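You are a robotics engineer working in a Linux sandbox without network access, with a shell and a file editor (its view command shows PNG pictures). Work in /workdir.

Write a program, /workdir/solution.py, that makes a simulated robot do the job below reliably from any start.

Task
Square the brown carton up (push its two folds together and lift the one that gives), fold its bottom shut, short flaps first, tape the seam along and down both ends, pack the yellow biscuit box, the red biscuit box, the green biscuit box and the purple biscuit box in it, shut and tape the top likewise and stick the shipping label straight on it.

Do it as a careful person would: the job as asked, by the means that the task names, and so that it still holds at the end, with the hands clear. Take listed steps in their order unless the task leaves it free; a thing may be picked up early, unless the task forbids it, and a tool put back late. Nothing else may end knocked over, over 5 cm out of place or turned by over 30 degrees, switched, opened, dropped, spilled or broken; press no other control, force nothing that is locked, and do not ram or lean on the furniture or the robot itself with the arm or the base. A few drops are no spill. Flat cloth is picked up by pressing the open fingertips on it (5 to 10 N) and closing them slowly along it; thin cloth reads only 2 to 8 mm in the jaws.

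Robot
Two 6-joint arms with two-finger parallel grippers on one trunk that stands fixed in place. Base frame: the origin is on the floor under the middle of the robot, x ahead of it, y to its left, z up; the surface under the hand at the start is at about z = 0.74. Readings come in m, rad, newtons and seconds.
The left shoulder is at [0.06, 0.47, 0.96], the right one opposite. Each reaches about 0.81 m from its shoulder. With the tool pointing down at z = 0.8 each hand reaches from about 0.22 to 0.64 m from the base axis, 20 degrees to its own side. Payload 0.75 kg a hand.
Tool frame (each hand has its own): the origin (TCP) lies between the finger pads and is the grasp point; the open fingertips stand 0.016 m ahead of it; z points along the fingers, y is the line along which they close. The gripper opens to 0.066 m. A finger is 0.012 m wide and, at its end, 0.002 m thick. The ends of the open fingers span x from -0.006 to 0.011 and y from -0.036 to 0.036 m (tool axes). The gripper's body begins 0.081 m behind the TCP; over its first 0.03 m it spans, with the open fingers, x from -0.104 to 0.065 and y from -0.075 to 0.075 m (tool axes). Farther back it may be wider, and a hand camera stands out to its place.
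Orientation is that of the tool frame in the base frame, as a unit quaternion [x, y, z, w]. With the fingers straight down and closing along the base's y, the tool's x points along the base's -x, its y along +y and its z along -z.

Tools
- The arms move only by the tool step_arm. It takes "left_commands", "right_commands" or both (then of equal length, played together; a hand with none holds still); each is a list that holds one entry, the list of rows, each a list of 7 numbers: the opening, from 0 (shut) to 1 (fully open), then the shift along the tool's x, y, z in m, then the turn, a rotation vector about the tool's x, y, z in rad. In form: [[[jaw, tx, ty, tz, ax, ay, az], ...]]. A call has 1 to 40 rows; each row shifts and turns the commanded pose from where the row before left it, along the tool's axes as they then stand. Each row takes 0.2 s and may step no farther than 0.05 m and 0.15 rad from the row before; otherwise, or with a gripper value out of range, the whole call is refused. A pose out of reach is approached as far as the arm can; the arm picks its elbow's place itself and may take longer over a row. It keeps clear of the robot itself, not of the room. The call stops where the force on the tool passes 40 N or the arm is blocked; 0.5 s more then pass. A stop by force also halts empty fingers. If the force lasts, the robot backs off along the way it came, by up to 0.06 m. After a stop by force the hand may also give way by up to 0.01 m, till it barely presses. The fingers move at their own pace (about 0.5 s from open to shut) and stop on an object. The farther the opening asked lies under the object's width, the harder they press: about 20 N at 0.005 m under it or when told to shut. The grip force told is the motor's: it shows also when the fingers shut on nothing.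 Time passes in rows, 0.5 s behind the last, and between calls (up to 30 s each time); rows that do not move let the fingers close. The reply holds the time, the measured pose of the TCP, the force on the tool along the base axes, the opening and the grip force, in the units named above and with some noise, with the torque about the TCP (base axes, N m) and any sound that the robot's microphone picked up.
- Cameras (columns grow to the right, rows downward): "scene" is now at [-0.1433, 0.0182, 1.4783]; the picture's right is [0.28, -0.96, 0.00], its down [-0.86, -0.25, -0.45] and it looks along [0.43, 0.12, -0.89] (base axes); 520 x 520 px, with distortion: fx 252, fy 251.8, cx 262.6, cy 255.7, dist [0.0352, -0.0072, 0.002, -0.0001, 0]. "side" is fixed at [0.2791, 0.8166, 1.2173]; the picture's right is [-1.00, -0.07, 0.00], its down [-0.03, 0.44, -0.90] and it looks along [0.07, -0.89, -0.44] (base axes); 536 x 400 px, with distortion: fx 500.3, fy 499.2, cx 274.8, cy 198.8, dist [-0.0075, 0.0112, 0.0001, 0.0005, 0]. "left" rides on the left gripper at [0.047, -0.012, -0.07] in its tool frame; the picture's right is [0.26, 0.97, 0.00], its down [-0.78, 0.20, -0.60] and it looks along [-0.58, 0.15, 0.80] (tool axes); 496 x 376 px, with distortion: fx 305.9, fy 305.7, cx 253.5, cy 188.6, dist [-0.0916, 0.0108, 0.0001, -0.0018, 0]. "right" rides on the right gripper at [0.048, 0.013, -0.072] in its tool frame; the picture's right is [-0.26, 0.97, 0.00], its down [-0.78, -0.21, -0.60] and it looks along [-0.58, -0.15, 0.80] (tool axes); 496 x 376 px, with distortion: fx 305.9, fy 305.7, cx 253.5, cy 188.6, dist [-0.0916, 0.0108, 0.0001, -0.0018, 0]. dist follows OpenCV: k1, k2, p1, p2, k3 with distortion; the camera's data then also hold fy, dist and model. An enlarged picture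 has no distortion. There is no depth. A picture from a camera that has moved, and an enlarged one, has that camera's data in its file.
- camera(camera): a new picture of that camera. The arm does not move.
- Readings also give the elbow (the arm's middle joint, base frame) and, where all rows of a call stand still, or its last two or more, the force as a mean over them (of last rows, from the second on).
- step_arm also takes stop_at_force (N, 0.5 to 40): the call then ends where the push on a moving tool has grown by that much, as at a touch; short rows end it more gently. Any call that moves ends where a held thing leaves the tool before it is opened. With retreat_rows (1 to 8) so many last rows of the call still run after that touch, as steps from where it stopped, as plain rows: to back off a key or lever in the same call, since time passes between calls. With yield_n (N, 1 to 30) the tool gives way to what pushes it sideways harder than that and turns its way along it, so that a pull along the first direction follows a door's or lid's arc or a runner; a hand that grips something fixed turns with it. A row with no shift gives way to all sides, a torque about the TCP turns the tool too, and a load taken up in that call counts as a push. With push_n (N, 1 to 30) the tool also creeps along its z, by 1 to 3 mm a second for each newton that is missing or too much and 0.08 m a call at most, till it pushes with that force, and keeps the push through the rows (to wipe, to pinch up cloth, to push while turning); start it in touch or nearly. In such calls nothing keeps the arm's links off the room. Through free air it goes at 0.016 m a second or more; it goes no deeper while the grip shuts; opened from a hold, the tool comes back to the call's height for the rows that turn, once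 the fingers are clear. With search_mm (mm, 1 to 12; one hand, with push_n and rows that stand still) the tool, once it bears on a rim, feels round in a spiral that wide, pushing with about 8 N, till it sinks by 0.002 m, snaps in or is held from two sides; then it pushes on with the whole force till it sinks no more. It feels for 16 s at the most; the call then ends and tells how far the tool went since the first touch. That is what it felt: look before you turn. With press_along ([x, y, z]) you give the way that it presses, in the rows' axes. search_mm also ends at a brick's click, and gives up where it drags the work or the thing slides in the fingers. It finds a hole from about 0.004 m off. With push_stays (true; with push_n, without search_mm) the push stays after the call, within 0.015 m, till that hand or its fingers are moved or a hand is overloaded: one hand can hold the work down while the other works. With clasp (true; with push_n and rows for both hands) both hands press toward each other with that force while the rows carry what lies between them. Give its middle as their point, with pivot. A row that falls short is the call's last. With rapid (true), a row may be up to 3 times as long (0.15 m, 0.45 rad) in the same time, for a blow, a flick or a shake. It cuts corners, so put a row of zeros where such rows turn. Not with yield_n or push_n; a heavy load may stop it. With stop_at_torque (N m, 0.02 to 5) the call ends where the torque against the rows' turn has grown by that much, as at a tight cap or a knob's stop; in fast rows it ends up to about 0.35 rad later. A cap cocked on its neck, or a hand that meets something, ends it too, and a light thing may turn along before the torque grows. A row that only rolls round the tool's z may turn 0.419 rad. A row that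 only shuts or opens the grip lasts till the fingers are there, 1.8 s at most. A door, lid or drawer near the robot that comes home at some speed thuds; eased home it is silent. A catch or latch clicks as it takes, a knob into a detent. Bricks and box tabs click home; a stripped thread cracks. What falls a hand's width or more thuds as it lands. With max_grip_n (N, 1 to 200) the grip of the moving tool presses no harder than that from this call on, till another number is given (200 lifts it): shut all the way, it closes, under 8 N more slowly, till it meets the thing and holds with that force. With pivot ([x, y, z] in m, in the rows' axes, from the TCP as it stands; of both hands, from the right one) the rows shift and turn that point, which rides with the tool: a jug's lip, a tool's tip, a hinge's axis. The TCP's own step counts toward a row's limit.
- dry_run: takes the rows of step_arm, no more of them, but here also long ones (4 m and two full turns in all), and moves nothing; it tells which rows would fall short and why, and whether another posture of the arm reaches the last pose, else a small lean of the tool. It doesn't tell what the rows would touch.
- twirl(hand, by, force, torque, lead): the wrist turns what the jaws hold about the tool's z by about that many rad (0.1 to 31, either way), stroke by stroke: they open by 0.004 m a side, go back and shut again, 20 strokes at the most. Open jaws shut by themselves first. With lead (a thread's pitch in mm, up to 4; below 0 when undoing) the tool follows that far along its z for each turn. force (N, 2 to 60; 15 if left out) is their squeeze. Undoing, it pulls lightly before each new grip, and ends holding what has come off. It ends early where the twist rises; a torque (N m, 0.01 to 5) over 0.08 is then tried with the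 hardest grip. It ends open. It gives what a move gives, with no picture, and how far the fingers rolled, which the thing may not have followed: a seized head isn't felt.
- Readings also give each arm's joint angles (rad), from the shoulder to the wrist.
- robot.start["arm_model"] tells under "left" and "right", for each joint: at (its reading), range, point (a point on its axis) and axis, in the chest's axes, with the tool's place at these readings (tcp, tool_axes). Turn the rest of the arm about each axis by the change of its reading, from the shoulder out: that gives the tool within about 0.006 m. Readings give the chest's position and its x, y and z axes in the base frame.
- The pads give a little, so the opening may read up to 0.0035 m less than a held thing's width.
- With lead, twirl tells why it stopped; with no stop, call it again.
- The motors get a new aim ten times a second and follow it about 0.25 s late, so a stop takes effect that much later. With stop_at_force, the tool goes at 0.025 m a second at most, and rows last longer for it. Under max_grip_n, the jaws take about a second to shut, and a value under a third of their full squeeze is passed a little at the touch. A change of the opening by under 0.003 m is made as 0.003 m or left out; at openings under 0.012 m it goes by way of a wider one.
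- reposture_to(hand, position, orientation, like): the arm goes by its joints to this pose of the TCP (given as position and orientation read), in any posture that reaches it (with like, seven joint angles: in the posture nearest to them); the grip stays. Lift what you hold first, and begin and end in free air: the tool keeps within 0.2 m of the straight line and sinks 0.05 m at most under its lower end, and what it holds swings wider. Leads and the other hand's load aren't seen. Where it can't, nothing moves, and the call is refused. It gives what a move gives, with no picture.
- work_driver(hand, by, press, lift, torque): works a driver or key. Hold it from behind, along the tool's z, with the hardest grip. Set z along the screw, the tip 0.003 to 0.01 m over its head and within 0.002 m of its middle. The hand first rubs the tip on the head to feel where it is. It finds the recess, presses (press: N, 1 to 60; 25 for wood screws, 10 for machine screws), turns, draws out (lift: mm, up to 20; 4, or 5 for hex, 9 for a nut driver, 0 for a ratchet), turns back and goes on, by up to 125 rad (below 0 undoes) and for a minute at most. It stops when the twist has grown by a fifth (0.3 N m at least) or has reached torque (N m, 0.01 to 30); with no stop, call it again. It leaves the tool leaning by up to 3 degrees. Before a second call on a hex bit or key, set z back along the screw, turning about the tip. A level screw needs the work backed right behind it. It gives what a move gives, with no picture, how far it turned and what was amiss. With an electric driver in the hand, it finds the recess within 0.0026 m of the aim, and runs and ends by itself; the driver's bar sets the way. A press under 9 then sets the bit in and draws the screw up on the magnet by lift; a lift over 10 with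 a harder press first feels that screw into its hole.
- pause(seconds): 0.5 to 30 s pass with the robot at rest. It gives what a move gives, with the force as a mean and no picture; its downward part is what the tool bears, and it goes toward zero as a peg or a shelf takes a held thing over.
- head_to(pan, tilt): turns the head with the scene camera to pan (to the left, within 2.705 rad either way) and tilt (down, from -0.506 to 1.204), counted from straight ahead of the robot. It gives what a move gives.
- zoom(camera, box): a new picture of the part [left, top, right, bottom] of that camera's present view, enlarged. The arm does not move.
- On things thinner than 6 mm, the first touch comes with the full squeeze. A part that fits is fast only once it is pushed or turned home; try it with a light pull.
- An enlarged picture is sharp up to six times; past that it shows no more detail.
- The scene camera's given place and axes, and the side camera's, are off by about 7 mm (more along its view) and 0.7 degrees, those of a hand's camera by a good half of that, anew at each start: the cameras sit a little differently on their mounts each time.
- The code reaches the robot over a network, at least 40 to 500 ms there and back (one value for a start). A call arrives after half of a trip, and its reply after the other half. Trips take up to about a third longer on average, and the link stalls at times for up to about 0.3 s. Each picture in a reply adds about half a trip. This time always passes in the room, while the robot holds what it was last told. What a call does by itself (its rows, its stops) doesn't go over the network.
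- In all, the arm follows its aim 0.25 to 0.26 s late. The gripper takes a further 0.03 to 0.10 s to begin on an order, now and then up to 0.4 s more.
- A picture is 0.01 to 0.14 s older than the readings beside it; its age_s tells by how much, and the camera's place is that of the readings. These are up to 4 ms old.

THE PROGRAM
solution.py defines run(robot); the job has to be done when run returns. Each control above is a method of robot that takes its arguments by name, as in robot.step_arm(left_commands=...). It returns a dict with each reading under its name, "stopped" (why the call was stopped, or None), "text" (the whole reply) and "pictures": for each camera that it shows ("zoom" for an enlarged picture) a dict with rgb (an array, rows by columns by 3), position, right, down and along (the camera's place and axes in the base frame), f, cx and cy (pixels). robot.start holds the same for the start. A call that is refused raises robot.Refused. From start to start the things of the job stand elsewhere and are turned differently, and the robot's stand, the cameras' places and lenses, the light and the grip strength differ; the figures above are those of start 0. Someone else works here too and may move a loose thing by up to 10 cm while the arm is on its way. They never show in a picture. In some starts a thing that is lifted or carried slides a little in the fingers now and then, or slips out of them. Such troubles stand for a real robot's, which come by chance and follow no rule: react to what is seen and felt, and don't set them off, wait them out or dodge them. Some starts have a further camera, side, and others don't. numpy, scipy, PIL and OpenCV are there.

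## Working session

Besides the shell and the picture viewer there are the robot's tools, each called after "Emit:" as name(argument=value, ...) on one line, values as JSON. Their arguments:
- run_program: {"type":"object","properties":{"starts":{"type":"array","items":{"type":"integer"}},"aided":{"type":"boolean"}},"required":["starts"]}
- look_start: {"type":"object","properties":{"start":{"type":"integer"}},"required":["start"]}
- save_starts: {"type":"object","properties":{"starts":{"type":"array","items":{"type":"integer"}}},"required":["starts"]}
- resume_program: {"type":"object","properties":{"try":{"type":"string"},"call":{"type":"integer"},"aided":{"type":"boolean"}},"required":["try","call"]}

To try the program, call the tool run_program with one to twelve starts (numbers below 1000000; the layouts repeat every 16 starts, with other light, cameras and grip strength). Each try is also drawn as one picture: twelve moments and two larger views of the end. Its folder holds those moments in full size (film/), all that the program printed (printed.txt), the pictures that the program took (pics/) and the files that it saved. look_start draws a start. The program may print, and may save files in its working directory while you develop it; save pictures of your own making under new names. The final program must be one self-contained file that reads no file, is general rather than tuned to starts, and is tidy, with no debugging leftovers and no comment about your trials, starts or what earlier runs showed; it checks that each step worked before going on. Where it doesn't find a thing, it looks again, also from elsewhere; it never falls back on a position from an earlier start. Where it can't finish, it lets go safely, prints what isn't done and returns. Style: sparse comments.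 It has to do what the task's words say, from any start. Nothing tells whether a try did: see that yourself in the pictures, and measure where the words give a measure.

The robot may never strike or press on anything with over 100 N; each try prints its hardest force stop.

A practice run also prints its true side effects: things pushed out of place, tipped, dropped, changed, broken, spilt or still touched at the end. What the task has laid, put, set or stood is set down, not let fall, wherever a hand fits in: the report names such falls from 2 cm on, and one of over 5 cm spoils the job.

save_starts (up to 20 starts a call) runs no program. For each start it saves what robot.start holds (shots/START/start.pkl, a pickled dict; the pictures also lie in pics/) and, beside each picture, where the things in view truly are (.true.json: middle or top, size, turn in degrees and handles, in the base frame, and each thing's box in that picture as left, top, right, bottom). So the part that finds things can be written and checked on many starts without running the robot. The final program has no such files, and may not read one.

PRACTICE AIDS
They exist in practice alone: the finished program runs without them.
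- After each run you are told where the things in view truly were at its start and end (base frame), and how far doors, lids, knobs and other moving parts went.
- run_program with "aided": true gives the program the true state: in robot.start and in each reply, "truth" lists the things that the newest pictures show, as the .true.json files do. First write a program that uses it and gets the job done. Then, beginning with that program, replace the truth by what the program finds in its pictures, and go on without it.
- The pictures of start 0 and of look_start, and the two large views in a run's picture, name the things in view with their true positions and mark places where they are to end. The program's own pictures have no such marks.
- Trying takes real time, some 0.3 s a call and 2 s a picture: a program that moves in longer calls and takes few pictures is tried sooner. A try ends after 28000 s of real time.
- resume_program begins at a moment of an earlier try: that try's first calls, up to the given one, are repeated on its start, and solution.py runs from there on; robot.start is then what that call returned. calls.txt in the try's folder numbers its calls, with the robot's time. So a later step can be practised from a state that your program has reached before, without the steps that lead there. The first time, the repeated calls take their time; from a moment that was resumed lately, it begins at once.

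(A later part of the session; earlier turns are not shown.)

```bash
cd /workdir && wc -l src/*.py && cat B && cat src/core.py
```

```text
  367 src/core.py
  170 src/dev.py
   23 src/exp.py
  162 src/eye.py
  475 src/job.py
  202 src/room.py
  285 src/sight.py
 1684 total
#!/bin/bash
# dry-run and build; on failure leave a program that does nothing
cd /workdir
if [ "$1" = "-n" ] || python3 tmp/dry.py; then ./b.sh src/core.py src/room.py src/eye.py $(ls src/sight.py 2>/dev/null) src/job.py src/dev.py src/exp.py; else printf 'def run(robot):\n    open("log.txt","w").write("NOT BUILT")\n    open("/workdir/NOTES.md").read()\n' > solution.py; fi
import copy

import cv2
import numpy as np
from scipy.optimize import least_squares
from scipy.spatial.transform import Rotation as Rot

TABLE = 0.74
TIP = 0.016
HANDS = ("left", "right")
OTHER = {"left": "right", "right": "left"}
X, Y, Z = np.eye(3)
# The carton: half its inner length and width, the height of its walls and of its flaps.
LONG, WIDE, WALL, FLAP = 0.1, 0.067, 0.091, 0.068
BISCUITS = ("yellow", "red", "green", "purple")
BOX = np.array([0.08, 0.05, 0.033])
ROLLER = np.array([0.2345, -0.0335, 0])


class Failed(Exception):
    pass


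def unit(v):
    v = np.asarray(v, float)
    return v / np.linalg.norm(v)


def turn(axis, deg):
    return rotation(np.radians(deg) * axis)


def rotation(vector):
    return cv2.Rodrigues(np.array(vector, float))[0]


def wrap(deg, period=360.0):
    return (deg + period / 2) % period - period / 2


def frame(R=None, p=(0, 0, 0)):
    T = np.eye(4)
    if R is not None:
        T[:3, :3] = R
    T[:3, 3] = p
    return T


def inv(T):
    return frame(T[:3, :3].T, -T[:3, :3].T @ T[:3, 3])


def at(T, p):
    return np.asarray(p, float) @ T[:3, :3].T + T[:3, 3]


def shifted(T, d):
    return frame(T[:3, :3], T[:3, 3] + d)


def sin(deg):
    return np.sin(np.radians(deg))


def cos(deg):
    return np.cos(np.radians(deg))


def flat(x, y, z, yaw):
    return frame(turn(Z, yaw), [x, y, z])


def yaw_of(T):
    return np.degrees(np.arctan2(T[1, 0], T[0, 0]))


def place_of(T):
    return [*T[:2, 3], yaw_of(T)]


def rotvec(R):
    return cv2.Rodrigues(np.ascontiguousarray(R))[0].ravel()


def aim(z, y):
    """Tool axes with the fingers along z, closing along y."""
    z = unit(z)
    y = unit(np.asarray(y, float) - z * (z @ y))
    return np.column_stack([np.cross(y, z), y, z])


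def tip_at(p, R, side=0.0):
    """Tool pose that puts the fingertips at p."""
    return frame(R, np.asarray(p, float) - R @ [0, side, TIP])


def blend(A, B, s):
    R = A[:3, :3] @ rotation(s * rotvec(A[:3, :3].T @ B[:3, :3]))
    return frame(R, A[:3, 3] + s * (B[:3, 3] - A[:3, 3]))


SHOULDER = {"left": np.array([0.06, 0.47, 0.96]), "right": np.array([0.06, -0.47, 0.96])}
UPPER, FORE, WRIST, CROOK = np.hypot(0.3, 0.06), 0.3, 0.1997, np.arctan2(0.06, 0.3)
STIFFNESS = np.array([85, 250, 220, 65, 130, 10])
LIMITS = np.array([[-3.054, 3.054], [-1.815, 1.221], [0.035, 3.106], [-3.054, 3.054], [-1.832, 2.199], [-3.054, 3.054]])
# How each arm truly differs from what its readings assume: at its base, in its joints' zeros and at its tool.
FAULTLESS = np.eye(4), np.zeros(6), np.eye(4)
FAULTS = dict.fromkeys(HANDS, FAULTLESS)


def postures(hand, T):
    """The sets of six joint angles that give a tool pose, limits aside."""
    s = 1.0 if hand == "right" else -1.0
    base, zero, tool = FAULTS[hand]
    T = inv(base) @ T @ inv(tool)
    w = T[:3, 3] - WRIST * T[:3, 2] - SHOULDER[hand]
    head, r, d = np.arctan2(w[1], w[0]), np.hypot(w[0], w[1]), np.linalg.norm(w)
    if not abs(UPPER - FORE) < d < UPPER + FORE:
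        return []
    lean = np.arctan2(r, w[2]) - np.arccos((UPPER ** 2 + d * d - FORE ** 2) / (2 * UPPER * d))
    dip = np.arctan2(UPPER * np.cos(lean) - w[2], r - UPPER * np.sin(lean))
    M = (turn(Z, np.degrees(head)) @ turn(Y, np.degrees(dip) + 90)).T @ T[:3, :3]
    bend = np.arccos(np.clip(M[2, 2], -1, 1))
    a, b = np.arctan2(M[1, 2], M[0, 2]), np.arctan2(M[2, 1], -M[2, 0])
    options = []
    for roll, pitch, spin in ((a, bend, b), (a + np.pi, -bend, b + np.pi)):
        q = np.array([s * head, lean - CROOK, dip + np.pi / 2 - lean + CROOK, s * roll, pitch, s * spin]) - zero
        q[[3, 5]] = wrap(q[[3, 5]], 2 * np.pi)
        options.append(q)
    return options


def joints_for(hand, T, near):
    """The posture for T that follows on from near, or None."""
    options = [near + wrap(q - near, 2 * np.pi) for q in postures(hand, T)]
    return min(options, key=lambda q: np.abs(q - near)[3:].sum(), default=None)


def pose_for(hand, q, faults=None):
    s = 1.0 if hand == "right" else -1.0
    base, zero, tool = faults or FAULTS[hand]
    head, lean, elbow, roll, pitch, spin = np.degrees(q + zero) * [s, 1, 1, s, 1, s]
    upper = turn(Z, head) @ turn(Y, lean)
    fore = upper @ turn(Y, elbow)
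    R = fore @ turn(Z, roll) @ turn(Y, pitch) @ turn(Z, spin)
    return base @ frame(R, SHOULDER[hand] + upper @ [0.06, 0, 0.3] + FORE * fore[:, 2] + WRIST * R[:, 2]) @ tool


def yielding(hand, q, force):
    """How far the joints' aim has to lead for the fingertips to push with this force."""
    tips = [at(pose_for(hand, q + d), [0, 0, TIP]) for d in np.vstack([np.zeros(6), 1e-4 * np.eye(6)])]
    return (np.array(tips[1:]) - tips[0]) @ force / (1e-4 * STIFFNESS)


def slack(q):
    return -1.0 if q is None else min((q - LIMITS[:, 0]).min(), (LIMITS[:, 1] - q).min())


def between(A, B, step=0.02, swing=0.1):
    n = max(np.linalg.norm(B[:3, 3] - A[:3, 3]) / step, np.linalg.norm(rotvec(A[:3, :3].T @ B[:3, :3])) / swing)
    n = max(1, int(np.ceil(n - 1e-6)))
    return [blend(A, B, (k + 1) / n) for k in range(n)]


def margin(hand, path, q):
    """How far a path stays from the joint limits and a straight wrist, and its last posture."""
    worst = 1.0
    for A, B in zip(path[:1] + path, path):
        for T in between(A, B):
            last, q = q, joints_for(hand, T, q)
            if q is None:
                return -1.0, last
            worst = min(worst, slack(q), abs(q[4]) - 0.12, 0.6 - np.abs(q - last).max())
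    return worst, q


def best_posture(hand, path):
    """The posture to begin a path in, and the margin that it keeps."""
    rated = [(margin(hand, path, q)[0], q) for q in postures(hand, path[0])]
    return max(rated, key=lambda r: min(r[0], 0.25) - 0.02 * abs(r[1][3]), default=(-1.0, None))


class Arm:
    """One arm's aim, and the lead that its command needs to overcome joint friction."""

    def __init__(self, hand):
        self.hand, self.jaw = hand, 1.0
        self.band = np.array([[-6, -18, -4, -6, -5, -6], [6, 6, 12, 6, 4, 6]]) * 1e-3

    def rebase(self, pose, q, told=None):
        self.goal, self.cmd = pose, told
        self.q, self.lead, self.push = q, np.zeros(6), np.zeros(3)

    def command(self, T, q=None, push=None):
        q = joints_for(self.hand, T, self.q) if q is None else q
        self.lead = np.clip(self.lead + 6 * (q - self.q), *self.band)
        self.push = self.push if push is None else push
        lead = self.lead + (yielding(self.hand, q, self.push) if self.push.any() else 0)
        last, self.goal, self.q, self.cmd = self.cmd, T, q, pose_for(self.hand, q + lead, FAULTLESS)
        D = inv(last) @ self.cmd
        over = max(np.linalg.norm(D[:3, 3]) / 0.0495, np.linalg.norm(rotvec(D[:3, :3])) / 0.1485)
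        if over > 1:
            self.cmd = blend(last, self.cmd, 1 / over)
            D = inv(last) @ self.cmd
        return [float(v) for v in (self.jaw, *D[:3, 3], *rotvec(D[:3, :3]))]

    def learn(self, measured, retry):
        miss = wrap(self.q - joints_for(self.hand, measured, self.q), 2 * np.pi)
        for j, e in enumerate(np.clip(miss, -0.02, 0.02)):
            for side in (0, 1):
                if abs(self.lead[j] - self.band[side, j]) < 5e-4:
                    self.band[side, j] += e * (0.9 if retry else 0.4)
                    self.band[1 - side, j] += 0.25 * e
                    break
            if self.band[1, j] - self.band[0, j] < 0.004:
                self.band[:, j] = self.band[:, j].mean() + np.array([-0.002, 0.002])
            if retry and abs(e) > (0.0012 if j < 3 else 0.003):
                self.lead[j] = self.band[int(e > 0), j]


class Rig:
    """The two arms, commanded by poses in the base frame."""

    def __init__(self, robot):
        self.robot = robot
        self.reply = robot.start
        self.room = {"deck": DECK}
        self.load = {h: [] for h in HANDS}
        self.arms = {h: Arm(h) for h in HANDS}
        FAULTS.update(dict.fromkeys(HANDS, FAULTLESS))
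        self.rebase(*HANDS)

    def told(self, hand):
        return frame(Rot.from_quat(self.reply[hand + "_orientation"]).as_matrix(), self.reply[hand + "_position"])

    def pose(self, hand):
        q = self.joints(hand)
        return self.told(hand) @ inv(pose_for(hand, q, FAULTLESS)) @ pose_for(hand, q)

    def tip(self, hand):
        return at(self.pose(hand), [0, 0, TIP])

    def goal(self, hand):
        return self.arms[hand].goal

    def lag(self, hand):
        return at(self.goal(hand), [0, 0, TIP]) - self.tip(hand)

    def heard(self, sound):
        return any(line.startswith("heard") and sound in line for line in self.reply["text"].split("\n"))

    def pause(self, seconds):
        self.reply = self.robot.pause(seconds=seconds)

    def joints(self, hand):
        return np.delete(np.array(self.reply[hand + "_joint angles"]), 2)

    def force(self, hand):
        return np.array(self.reply[hand + "_ft_force"])

    def opening(self, hand):
        return self.reply[hand + "_opening"]

    def move(self, left=None, right=None, speed=0.2, spin=0.65, jaw=None, push=None, rest=0, **options):
        """Play both hands through their poses together; jaw and push map a hand to its new opening and force."""
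        paths = {h: list(np.reshape(p, (-1, 4, 4))) for h, p in zip(HANDS, (left, right)) if p is not None}
        for h, width in (jaw or {}).items():
            self.arms[h].jaw = width
        for h in [*(jaw or {}), *(push or {})]:
            paths.setdefault(h, [self.goal(h)])
        steps = {h: [self.goal(h)] for h in paths}
        for i in range(max(map(len, paths.values()))):
            ends = {h: (steps[h][-1], p[min(i, len(p) - 1)]) for h, p in paths.items()}
            n = max(max(np.linalg.norm(B[:3, 3] - A[:3, 3]) / min(0.2 * speed, 0.042),
                        np.linalg.norm(rotvec(A[:3, :3].T @ B[:3, :3])) / min(0.2 * spin, 0.135))
                    for A, B in ends.values())
            n = max(1, int(np.ceil(n - 1e-6)))
            for h, (A, B) in ends.items():
                steps[h] += [blend(A, B, (k + 1) / n) for k in range(n)]
        pushes = {h: (self.arms[h].push, np.array((push or {}).get(h, self.arms[h].push), float)) for h in steps}
        rise = max(int(np.linalg.norm(b - a) / 4) + 1 for a, b in pushes.values())
        steps = {h: s[1:] + s[-1:] * (rise + 1 - len(s)) for h, s in steps.items()}
        pushes = {h: list(np.linspace(a, b, len(steps[h]) + 1)[1:]) + [b] * rest for h, (a, b) in pushes.items()}
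        return self.play({h: s + s[-1:] * rest for h, s in steps.items()}, pushes, **options)

    def play(self, steps, pushes, **options):
        for h, s in steps.items():
            q = self.arms[h].q
            for T in s:
                q = joints_for(h, T, q)
                if slack(q) < 0:
                    raise Failed(f"the {h} hand cannot reach {np.round(T[:3, 3], 2)}")
        for first in range(0, len(next(iter(steps.values()))), 40):
            rows = {h + "_commands": [[self.arms[h].command(T, push=f) for T, f in list(zip(s, pushes[h]))[first:first + 40]]]
                    for h, s in steps.items()}
            self.reply = self.robot.step_arm(**rows, **options)
            why = self.halted(steps)
            if why or max(np.linalg.norm(self.lag(h)) for h in steps) > 0.075:
                self.rebase(*(HANDS if self.reply["stopped"] else steps))
                return why or "a hand was held back"
        return None

    def go(self, hand, path=None, **options):
        for name in ("jaw", "push"):
            if name in options:
                options[name] = {hand: options[name]}
        return self.move(**{hand: path}, **options)

    def enter(self, hand, path):
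        """Through free air to the first pose of a path, in a posture that can follow all of it."""
        path = list(np.reshape(path, (-1, 4, 4)))
        arm = self.arms[hand]
        rated = [(margin(hand, path, q)[0], q) for q in postures(hand, path[0])]
        rated = sorted((r for r in rated if r[0] > 0), key=lambda r: 0.03 * np.abs(r[1] - arm.q).max() - min(r[0], 0.15))
        if not rated:
            raise Failed(f"the {hand} hand cannot follow its way from {np.round(path[0][:3, 3], 2)}")
        self.travel(hand, rated[0][1])

    def travel(self, hand, end):
        arm = self.arms[hand]
        shape = np.vstack([hand_points(frame(), max(arm.jaw, self.opening(hand) / 0.066)), *(b.points() for b in self.load[hand])])
        for _ in range(3):
            way = free_way(hand, arm.q, end, shape, [*self.room.values(), *self.blocks(OTHER[hand])])
            for first in range(0, len(way), 40):
                rows = [arm.command(pose_for(hand, q), q) for q in way[first:first + 40]]
                self.reply = self.robot.step_arm(**{hand + "_commands": [rows]})
                if self.halted([hand]) or np.abs(self.joints(hand) - arm.q).max() > 0.4:
                    break
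            else:
                return
            self.rebase(*(HANDS if self.reply["stopped"] else [hand]))
        raise Failed(f"the {hand} arm did not get to {np.round(pose_for(hand, end)[:3, 3], 2)}")

    def fits(self, block):
        """Announce where the carton is about to be."""
        self.room["carton"] = block

    def blocks(self, hand):
        """The room that a hand takes up, with its forearm and its load."""
        arm = self.arms[hand]
        return [Block(arm.goal @ b.T, 2 * b.half) for b in HAND + self.load[hand]] + [forearm(hand, arm.q)]

    def halted(self, hands):
        """Why the last call did not end as planned, or None."""
        short = [h for h in hands if f"{h} hand out of reach" in self.reply["text"]]
        return self.reply["stopped"] or (f"the {short[0]} hand fell short" if short else None)

    def rebase(self, *hands):
        """Make the measured poses the commanded ones, here as on the robot."""
        for h in hands:
            self.arms[h].rebase(self.pose(h), self.joints(h), self.told(h))

    def settle(self, *hands, within=0.0012, tries=3):
        """In free air, trim the command until the hands stand where they were aimed."""
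        for n in range(tries + 1):
            off = [h for h in hands if np.linalg.norm(self.lag(h)) > within]
            if not off or n == tries:
                break
            for h in off:
                self.arms[h].learn(self.pose(h), retry=True)
            self.move(**{h: self.goal(h) for h in off}, rest=1)

    def place(self, left=None, right=None, within=0.0012, **options):
        stopped = self.move(left, right, rest=1, **options)
        if not stopped:
            self.settle(*[h for h, p in zip(HANDS, (left, right)) if p is not None], within=within)
        return stopped
```

```bash
cd /workdir && cat src/room.py && cat src/eye.py
```

```text
def grid(lo, hi, step=0.012):
    axes = [np.linspace(a, b, 2 + int((b - a) / step)) for a, b in zip(lo, hi)]
    P = np.stack(np.meshgrid(*axes), -1).reshape(-1, 3)
    return P[(np.isclose(P, lo) | np.isclose(P, hi)).sum(1) >= 1]


def finger_corners(s):
    """Cross-section of the +y finger, shut, at s behind its tip."""
    t = min(s, 0.065)
    return [(x, y, TIP - s) for x in (-0.003 - 0.34 * t, 0.01 + 0.29 * t) for y in (0.087 * t, 0.0015 + 0.36 * t)]


FINGER = np.array([p for s in np.arange(0, 0.091, 0.009) for p in finger_corners(s)])
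BODY = np.vstack([grid(*b) for b in (((-0.018, -0.075, -0.101), (0.018, 0.075, -0.076)),
                                     ((0.035, -0.027, -0.097), (0.063, 0.027, -0.072)),
                                     ((-0.112, -0.025, -0.134), (-0.03, 0.025, -0.091)),
                                     ((-0.035, -0.03, -0.23), (0.035, 0.03, -0.101)))])


def hand_points(T, jaw, fingers=True):
    side = FINGER + [0, 0.033 * jaw, 0]
    return at(T, np.vstack([BODY, side, side * [1, -1, 1]]) if fingers else BODY)


class Block:
    """A cuboid or drum: its middle as a frame, its size and its colour."""

    def __init__(self, T, size, colour=None, drum=False):
        self.T, self.half, self.colour, self.drum = T, np.array(size) / 2, colour, drum

    def gap(self, P):
        d = np.abs(at(inv(self.T), P)) - self.half
        return float((np.linalg.norm(np.maximum(d, 0), axis=1) + np.minimum(d.max(1), 0)).min())

    def points(self):
        return at(self.T, grid(-self.half, self.half, 0.02))

    def hit(self, eye, rays):
        """How far each ray goes to meet it, and the normal there."""
        o, d = at(inv(self.T), eye) / self.half, rays @ self.T[:3, :3] / self.half + 1e-9
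        near, far = (-np.sign(d) - o) / d, (np.sign(d) - o) / d
        if self.drum:
            a, b = (d[:, :2] ** 2).sum(1), d[:, :2] @ o[:2]
            root = np.sqrt(np.maximum(b * b - a * (o[:2] @ o[:2] - 1), 0))
            near[:, :2], far[:, :2] = ((-b - root) / a)[:, None], ((-b + root) / a)[:, None]
        t = near.max(1)
        return np.where((t > 0) & (t < far.min(1)), t, np.inf), self.T[:3, :3].T[near.argmax(1)]

    def edges(self, eye, step):
        """Points along its edges in units of its half size, and the edges' directions."""
        def spread(length):
            n = int(length / step) + 1
            return (np.arange(n) + 0.5) * 2 / n - 1

        lines, corners = [], [(a, b) for a in (-1, 1) for b in (-1, 1)]
        if self.drum:
            o = at(inv(self.T), eye)[:2] / self.half[:2]
            sides = np.arctan2(o[1], o[0]) + np.array([-1, 1]) * np.arccos(1 / max(1, np.hypot(*o)))
            corners = list(zip(np.cos(sides), np.sin(sides)))
            lines = [([cos(a), sin(a), z], [-sin(a), cos(a), 0]) for a in 180 * spread(6.3 * self.half[0]) for z in (-1, 1)]
        for k in (2,) if self.drum else range(3):
            lines += [(np.insert(np.array(c, float), k, t), np.eye(3)[k]) for c in corners for t in spread(2 * self.half[k])]
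        return np.array(lines).swapaxes(0, 1)


DECK = Block(frame(None, [-0.13, 0, 0.787]), [0.6, 1.3, 0.092])


HAND = [Block(frame(None, p), size) for p, size in (([0.003, 0, -0.03], [0.04, 0.09, 0.092]),
                                                    ([0, 0, -0.089], [0.036, 0.15, 0.025]),
                                                    ([0.045, 0, -0.085], [0.036, 0.054, 0.025]),
                                                    ([-0.07, 0, -0.113], [0.084, 0.05, 0.043]),
                                                    ([0, 0, -0.17], [0.07, 0.06, 0.13]))]


def forearm(hand, q):
    T = pose_for(hand, np.r_[q[:4], 0, 0])
    return Block(T @ frame(None, [0, 0, -WRIST - FORE / 2]), [0.06, 0.06, FORE])


def gap(P, blocks, table=True):
    middle = P.mean(0)
    reach = np.linalg.norm(P - middle, axis=1).max() + 0.06
    near = [b.gap(P) for b in blocks if b.gap(middle[None]) < reach]
    return min([0.06] + [P[:, 2].min() - TABLE] * table + near)


def sweep(hand, a, b):
    """Postures from a to b, each within one row of the last; only the wrist's pitch moves while it is straight."""
    stops = [a, b]
    if a[4] * b[4] < 0:
        middle = a + (b - a) * np.clip(a[4] / (a[4] - b[4]), 0.3, 0.7)
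        stops[1:1] = [np.r_[middle[:4], 0.3 * np.sign(q[4]), middle[5]] for q in (a, b)]
    way = []
    for a, b in zip(stops, stops[1:]):
        poses = [pose_for(hand, q) for q in np.linspace(a, b, 9)]
        n = 8 * max(max(np.linalg.norm(B[:3, 3] - A[:3, 3]) / 0.038, np.linalg.norm(rotvec(A[:3, :3].T @ B[:3, :3])) / 0.125)
                    for A, B in zip(poses, poses[1:]))
        way += list(np.linspace(a, b, 2 + int(max(n, np.abs(b - a).max() / 0.18)))[1:])
    return way


def free_way(hand, start, end, shape, blocks, spare=0.03):
    """Postures from start to end that keep the hand clear of the blocks, as far as its two ends allow."""
    def clearance(q):
        return gap(at(pose_for(hand, q), shape), blocks)

    def exits(q):
        T = pose_for(hand, q)
        out = np.sign(SHOULDER[hand][1]) * Y
        ways = [[q]]
        for d in (0.07 * Z, -0.07 * T[:3, 2], 0.14 * Z, 0.1 * Z + 0.12 * out, 0.22 * Z + 0.1 * out):
            way = [q]
            for P in between(T, shifted(T, d), 0.035):
                way.append(joints_for(hand, P, way[-1]))
                if slack(way[-1]) < 0.02 or np.abs(way[-1] - way[-2]).max() > 0.5:
                    break
            else:
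                ways.append(way)
        aloft = postures(hand, frame(aim(-Z, Y), [0.27, 0.33 * out[1], 1.05]))[0][:3]
        ways += [w + sweep(hand, w[-1], np.r_[aloft, w[-1][3:]]) for w in ways[:4]]
        return [(w, min(map(clearance, w))) for w in ways]

    enough = min(spare, clearance(start) - 0.002, clearance(end) - 0.002)
    pairs = sorted(((a, b) for a in exits(start) for b in exits(end)), key=lambda p: len(p[0][0]) + len(p[1][0]))
    best = (-1.0, None)
    for (a, gap_a), (b, gap_b) in pairs:
        if min(gap_a, gap_b) > best[0]:
            middle = sweep(hand, a[-1], b[-1])
            gaps = [clearance(q) for q in middle]
            inner = min(gaps[3:-3], default=spare) - spare + enough
            best = max(best, (min(gap_a, gap_b, inner, *gaps), a[1:] + middle + b[-2::-1]), key=lambda r: r[0])
            if best[0] >= enough:
                break
    return best[1]


class Rehearsal(Rig):
    """Goes through moves in thought, and rates them 1 if they leave enough room, else less."""

    def __init__(self, rig, floor=-np.inf):
        self.reply = rig.reply
        self.room, self.load, self.arms = dict(rig.room), dict(rig.load), copy.deepcopy(rig.arms)
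        self.rating, self.floor, self.moved = 1.0, floor, set()
        self.in_the_way, self.swept = set(), [np.zeros((0, 3))]

    def rate(self, value, what):
        self.rating = min(self.rating, value)
        if self.rating <= self.floor:
            raise Failed(f"no room: {what}")

    def clear(self, P, what, spare=0.015):
        self.swept.append(P[P[:, 2] < TABLE + 0.05])
        middle = P.mean(0)[None]
        reach = np.linalg.norm(P - middle, axis=1).max() + 0.025
        for name, block in self.room.items():
            if name != "carton" and block.gap(middle) < reach:
                rating = block.gap(P) / (0.022 if name == "deck" else spare)
                if name not in BISCUITS:
                    self.rate(rating, f"{what} and {name}")
                elif rating < 0.7:
                    self.in_the_way.add(name)

    def fits(self, block):
        self.clear(block.points(), "carton", 0.012)

    def play(self, steps, pushes, **options):
        for poses in zip(*steps.values()):
            for hand, T in zip(steps, poses):
                arm = self.arms[hand]
                q = joints_for(hand, T, arm.q)
                if slack(q) < 0 or np.abs(q - arm.q).max() > 0.6:
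                    raise Failed(f"the {hand} hand cannot reach {np.round(T[:3, 3], 2)}")
                self.rate(min(slack(q), abs(q[4]) - 0.08) / 0.08, f"{hand} joints")
                if np.abs(T - arm.goal).max() > 1e-6:
                    arm.goal, arm.q = T, q
                    self.inspect(hand)

    def inspect(self, hand):
        arm = self.arms[hand]
        self.moved.add(hand)
        self.clear(hand_points(arm.goal, arm.jaw), f"{hand} hand")
        self.rate((at(arm.goal, BODY)[:, 2].min() - TABLE) / 0.015, f"{hand} hand and table")
        for block in self.load[hand]:
            P = at(arm.goal, block.points())
            self.clear(P, f"{hand} load")
            if OTHER[hand] in self.moved:
                self.rate(gap(P, self.blocks(OTHER[hand])[1:], False) / 0.015, f"{hand} load and other arm")
        if OTHER[hand] in self.moved:
            self.rate(gap(at(arm.goal, BODY), self.blocks(OTHER[hand])[1:], False) / 0.015, f"{hand} hand and other arm")

    def travel(self, hand, end):
        self.arms[hand].rebase(pose_for(hand, end), end)
        self.inspect(hand)

    def pose(self, hand):
        return self.arms[hand].goal

    def pause(self, seconds):
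        pass


# Hue with its half width, and least and most saturation, in light that makes the table grey.
COLOURS = {"card": (31, 10, 0.27, 0.57), "tape": (30, 10, 0.57, 1.1), "red": (2, 14, 0.35, 1.1),
           "yellow": (45, 9, 0.55, 1.1), "green": (122, 35, 0.17, 1.1), "purple": (280, 40, 0.17, 1.1)}


def likeness(rgb, colour):
    """From 0 to 1, how much of this colour each pixel is."""
    def ramp(value, width):
        return np.clip(0.5 + value / width, 0, 1)

    h, s, v = np.moveaxis(cv2.cvtColor(np.ascontiguousarray(rgb, np.float32), cv2.COLOR_RGB2HSV), -1, 0)
    if colour == "dark":
        return ramp(0.72 - v, 0.4) * ramp(0.14 - s * v, 0.06)
    if colour == "white":
        return ramp(v - 1.12, 0.25) * ramp(0.24 - s, 0.1)
    hue, width, least, most = COLOURS[colour]
    return ramp(width - np.abs(wrap(h - hue)), 5) * ramp(s - least, 0.1) * ramp(most - s, 0.06) * ramp(v - 0.25, 0.1)


class View:
    """A picture with its camera."""

    def __init__(self, pic, fix=np.eye(4), grey=128.0):
        self.rgb = (pic["rgb"] / grey).astype(np.float32)
        self.K = np.array([[pic["f"], 0, pic["cx"]], [0, pic.get("fy", pic["f"]), pic["cy"]], [0, 0, 1.0]])
        self.dist = np.array(pic.get("dist", np.zeros(5)), float)
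        R = Rot.from_matrix(np.column_stack([pic["right"], pic["down"], pic["along"]])).as_matrix()
        self.T = frame(R, pic["position"]) @ fix
        self.eye = self.T[:3, 3]

    def project(self, P):
        c = at(inv(self.T), P)
        x, y = np.moveaxis(c[..., :2] / np.maximum(c[..., 2:], 1e-3), -1, 0)
        k1, k2, p1, p2 = self.dist[:4]
        r2 = np.minimum(x * x + y * y, 4)
        k = 1 + k1 * r2 + k2 * r2 * r2
        u = x * k + 2 * p1 * x * y + p2 * (r2 + 2 * x * x)
        v = y * k + p1 * (r2 + 2 * y * y) + 2 * p2 * x * y
        return np.stack([self.K[0, 0] * u + self.K[0, 2], self.K[1, 1] * v + self.K[1, 2]], -1)

    def rays(self, uv):
        n = cv2.undistortPoints(np.asarray(uv, float).reshape(-1, 1, 2), self.K, self.dist).reshape(-1, 2)
        return np.column_stack([n, np.ones(len(n))]) @ self.T[:3, :3].T

    def on_plane(self, uv, z):
        d = self.rays(uv)
        return self.eye + d * ((z - self.eye[2]) / d[:, 2])[:, None]

    def sample(self, uv):
        return cv2.remap(self.rgb, uv.astype(np.float32), None, cv2.INTER_LINEAR, borderMode=cv2.BORDER_REPLICATE)

    def cast(self, blocks, uv):
        """For each pixel the first block met (-1 for none), its depth and its normal."""
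        rays = self.rays(uv)
        depth, normal = map(np.array, zip(*(b.hit(self.eye, rays) for b in blocks)))
        first = depth.argmin(0), np.arange(len(rays))
        return np.where(np.isfinite(depth[first]), first[0], -1), np.minimum(depth[first], 9), normal[first]

    def outline(self, parts, screens):
        """The visible edge points of a model: whose they are, where, their normals and the colours beside them."""
        def depth(P):
            return at(inv(self.T), P)[..., 2]

        step = 7 * max(0.05, np.median([depth(b.T[:3, 3]) for b in parts])) / self.K[0, 0]
        found = [(n, *b.edges(self.eye, step)) for n, b in enumerate(parts) if b.colour]
        owner, place = np.concatenate([np.full(len(p), n) for n, p, _ in found]), np.vstack([p for _, p, _ in found])
        P = edge_points(parts, owner, place)
        uv = self.project(P)
        along = self.project(P + 1e-4 * np.vstack([d @ parts[n].T[:3, :3].T for n, _, d in found])) - uv
        normal = along[:, ::-1] * [1, -1] / (np.linalg.norm(along, axis=1, keepdims=True) + 1e-12)
        blocks = parts + list(screens)
        (a, da, na), (b, db, nb) = (self.cast(blocks, uv + s * normal) for s in (-0.3, 0.3))
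        colours = np.array([b.colour or "hidden" for b in parts] + ["hidden"] * len(screens) + [""])[np.column_stack([a, b])]
        behind = np.column_stack([da, db]) > depth(P)[:, None] + 0.01
        colours[behind & (colours == "hidden")] = ""
        shown = (np.minimum(da, db) > depth(P) - 0.004) & ((a == owner) | (b == owner)) & (colours != "hidden").all(1)
        shown &= (colours[:, 0] != colours[:, 1]) | (np.abs((na * nb).sum(1)) < 0.9) | behind.any(1)
        shown &= ((uv > 4) & (uv < np.array(self.rgb.shape[1::-1]) - 5)).all(1)
        return owner[shown], place[shown], uv[shown], normal[shown], colours[shown]

    def steps(self, uv, normal, colours, reach):
        """Along each normal, the four likeliest steps between the colours: their offsets and strengths."""
        t = np.arange(-reach - 4, reach + 5)
        line = uv[:, None] + t[:, None] * normal[:, None]
        rgb = np.mean([self.sample(line + s * normal[:, None, ::-1] * [1, -1]) for s in (-2, -1, 0, 1, 2)], 0)
        rise = np.linalg.norm(rgb[:, 2:] - rgb[:, :-2], axis=2)
        before, here, after = rise[:, 2:-4], rise[:, 3:-3], rise[:, 4:-2]
        gate = np.zeros_like(here)
        for colour in set(colours.ravel()) - {""}:
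            like = likeness(rgb, colour)
            a, b = like[:, 1:-7], like[:, 7:-1]
            first, second = (colours == colour).T[..., None]
            gate = np.maximum(gate, np.where(first & second, 0.6 * np.minimum(a, b), (first * 1.0 - second) * (a - b)))
        strength = gate * here ** 2 / (here ** 2 + 0.06 ** 2) * ((here >= before) & (here > after))
        offset = t[4:-4] + np.clip(0.5 * (before - after) / (before + after - 2 * here - 1e-9), -0.5, 0.5)
        best = np.argsort(-strength, axis=1)[:, :4]
        return np.take_along_axis(offset, best, 1), np.take_along_axis(strength, best, 1)


def edge_points(parts, owner, place):
    T, half = np.array([b.T for b in parts])[owner], np.array([b.half for b in parts])[owner]
    return np.einsum("nij,nj->ni", T[:, :3, :3], place * half) + T[:, :3, 3]


def fit(views, model, guess, doubt, screens=()):
    """The parameters that lay model(*parameters) on the pictures, and the share of its outline that was found."""
    guess, doubt = np.array(guess, float), np.array(doubt, float)
    x, rng = np.zeros(len(guess)), np.random.default_rng(0)
    for spread, starts in ((1.0, 120), (0.35, 30), (0.1, 1), (0.05, 1)):
        parts, *nudged = [model(*(guess + doubt * (x + d))) for d in np.vstack([0 * x, 0.01 * np.eye(len(x))])]
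        rows = []
        for view in views:
            owner, place, uv, normal, colours = view.outline(parts, screens)
            if len(uv):
                J = np.column_stack([((view.project(edge_points(p, owner, place)) - uv) * normal).sum(1) / 0.01 for p in nudged])
                reach = int(np.clip(2.5 * spread * np.linalg.norm(J, axis=1).max(), 6, 90))
                rows.append((J, *view.steps(uv, normal, colours, reach), colours[:, 0] != colours[:, 1]))
        if sum(len(r[0]) for r in rows) < 8:
            return guess, 0.0
        J, offset, strength, outer = map(np.concatenate, zip(*rows))
        D = spread * rng.normal(size=(starts, len(x))) * (np.arange(starts) > 0)[:, None]
        for width in np.geomspace(max(2.0, 0.3 * spread * np.median(np.linalg.norm(J, axis=1))), 1.2, 7):
            miss = offset - (D @ J.T)[..., None]
            near = strength * np.exp(-0.5 * (miss / width) ** 2)
            share = near / (near.sum(2, keepdims=True) + 0.3) / (2 * width) ** 2
            A = (J.T * share.sum(2)[:, None]) @ J + np.eye(len(x))
            D += np.linalg.solve(A, ((share * miss).sum(2) @ J - D - x)[..., None])[..., 0]
        found = (strength * np.exp(-0.5 * ((offset - (D @ J.T)[..., None]) / 1.8) ** 2)).max(2)
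        best = np.argmax(found.sum(1) - 0.5 * ((D + x) ** 2).sum(1))
        x += D[best]
    return guess + doubt * x, float(found[best][outer].sum() / max(outer.sum(), 30))


def part(T, middle, size, colour=None, drum=False):
    return Block(T @ frame(None, middle), size, colour, drum)


def motion(pivot, *step):
    """A shift, and a turn about pivot by a rotation vector in degrees."""
    R = rotation(np.radians(step[3:]))
    return frame(R, pivot - R @ pivot + step[:3])


def carried(T, parts):
    return [Block(T @ b.T, 2 * b.half, b.colour, b.drum) for b in parts]


def carton_parts(K, angle, bottom, top):
    """The carton about its middle K (x to the left wall, y to the back one, z to the top); flaps go front, right, back, left."""
    across = WIDE * np.array([-cos(angle), sin(angle), 0])
    corners = [LONG * X - across, -LONG * X - across, -LONG * X + across, LONG * X + across]
    parts = []
    for n, (a, b) in enumerate(zip(corners, corners[1:] + corners[:1])):
        along, length, hinge = unit(b - a), np.linalg.norm(b - a), WALL / 2 - 0.0035 * (n % 2)
        W = K @ frame(np.column_stack([along, np.cross(Z, along), Z]), (a + b) / 2)
        parts.append(part(W, [0, 0.0015, 0], [length, 0.003, WALL], "card"))
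        for s, folds in ((-1, bottom), (1, top)):
            H = W @ frame(turn(X, s * folds[n]), [0, 0, s * hinge])
            parts.append(part(H, [0, 0.0015, s * FLAP / 2], [length - 0.004, 0.003, FLAP], "card"))
    return parts
```

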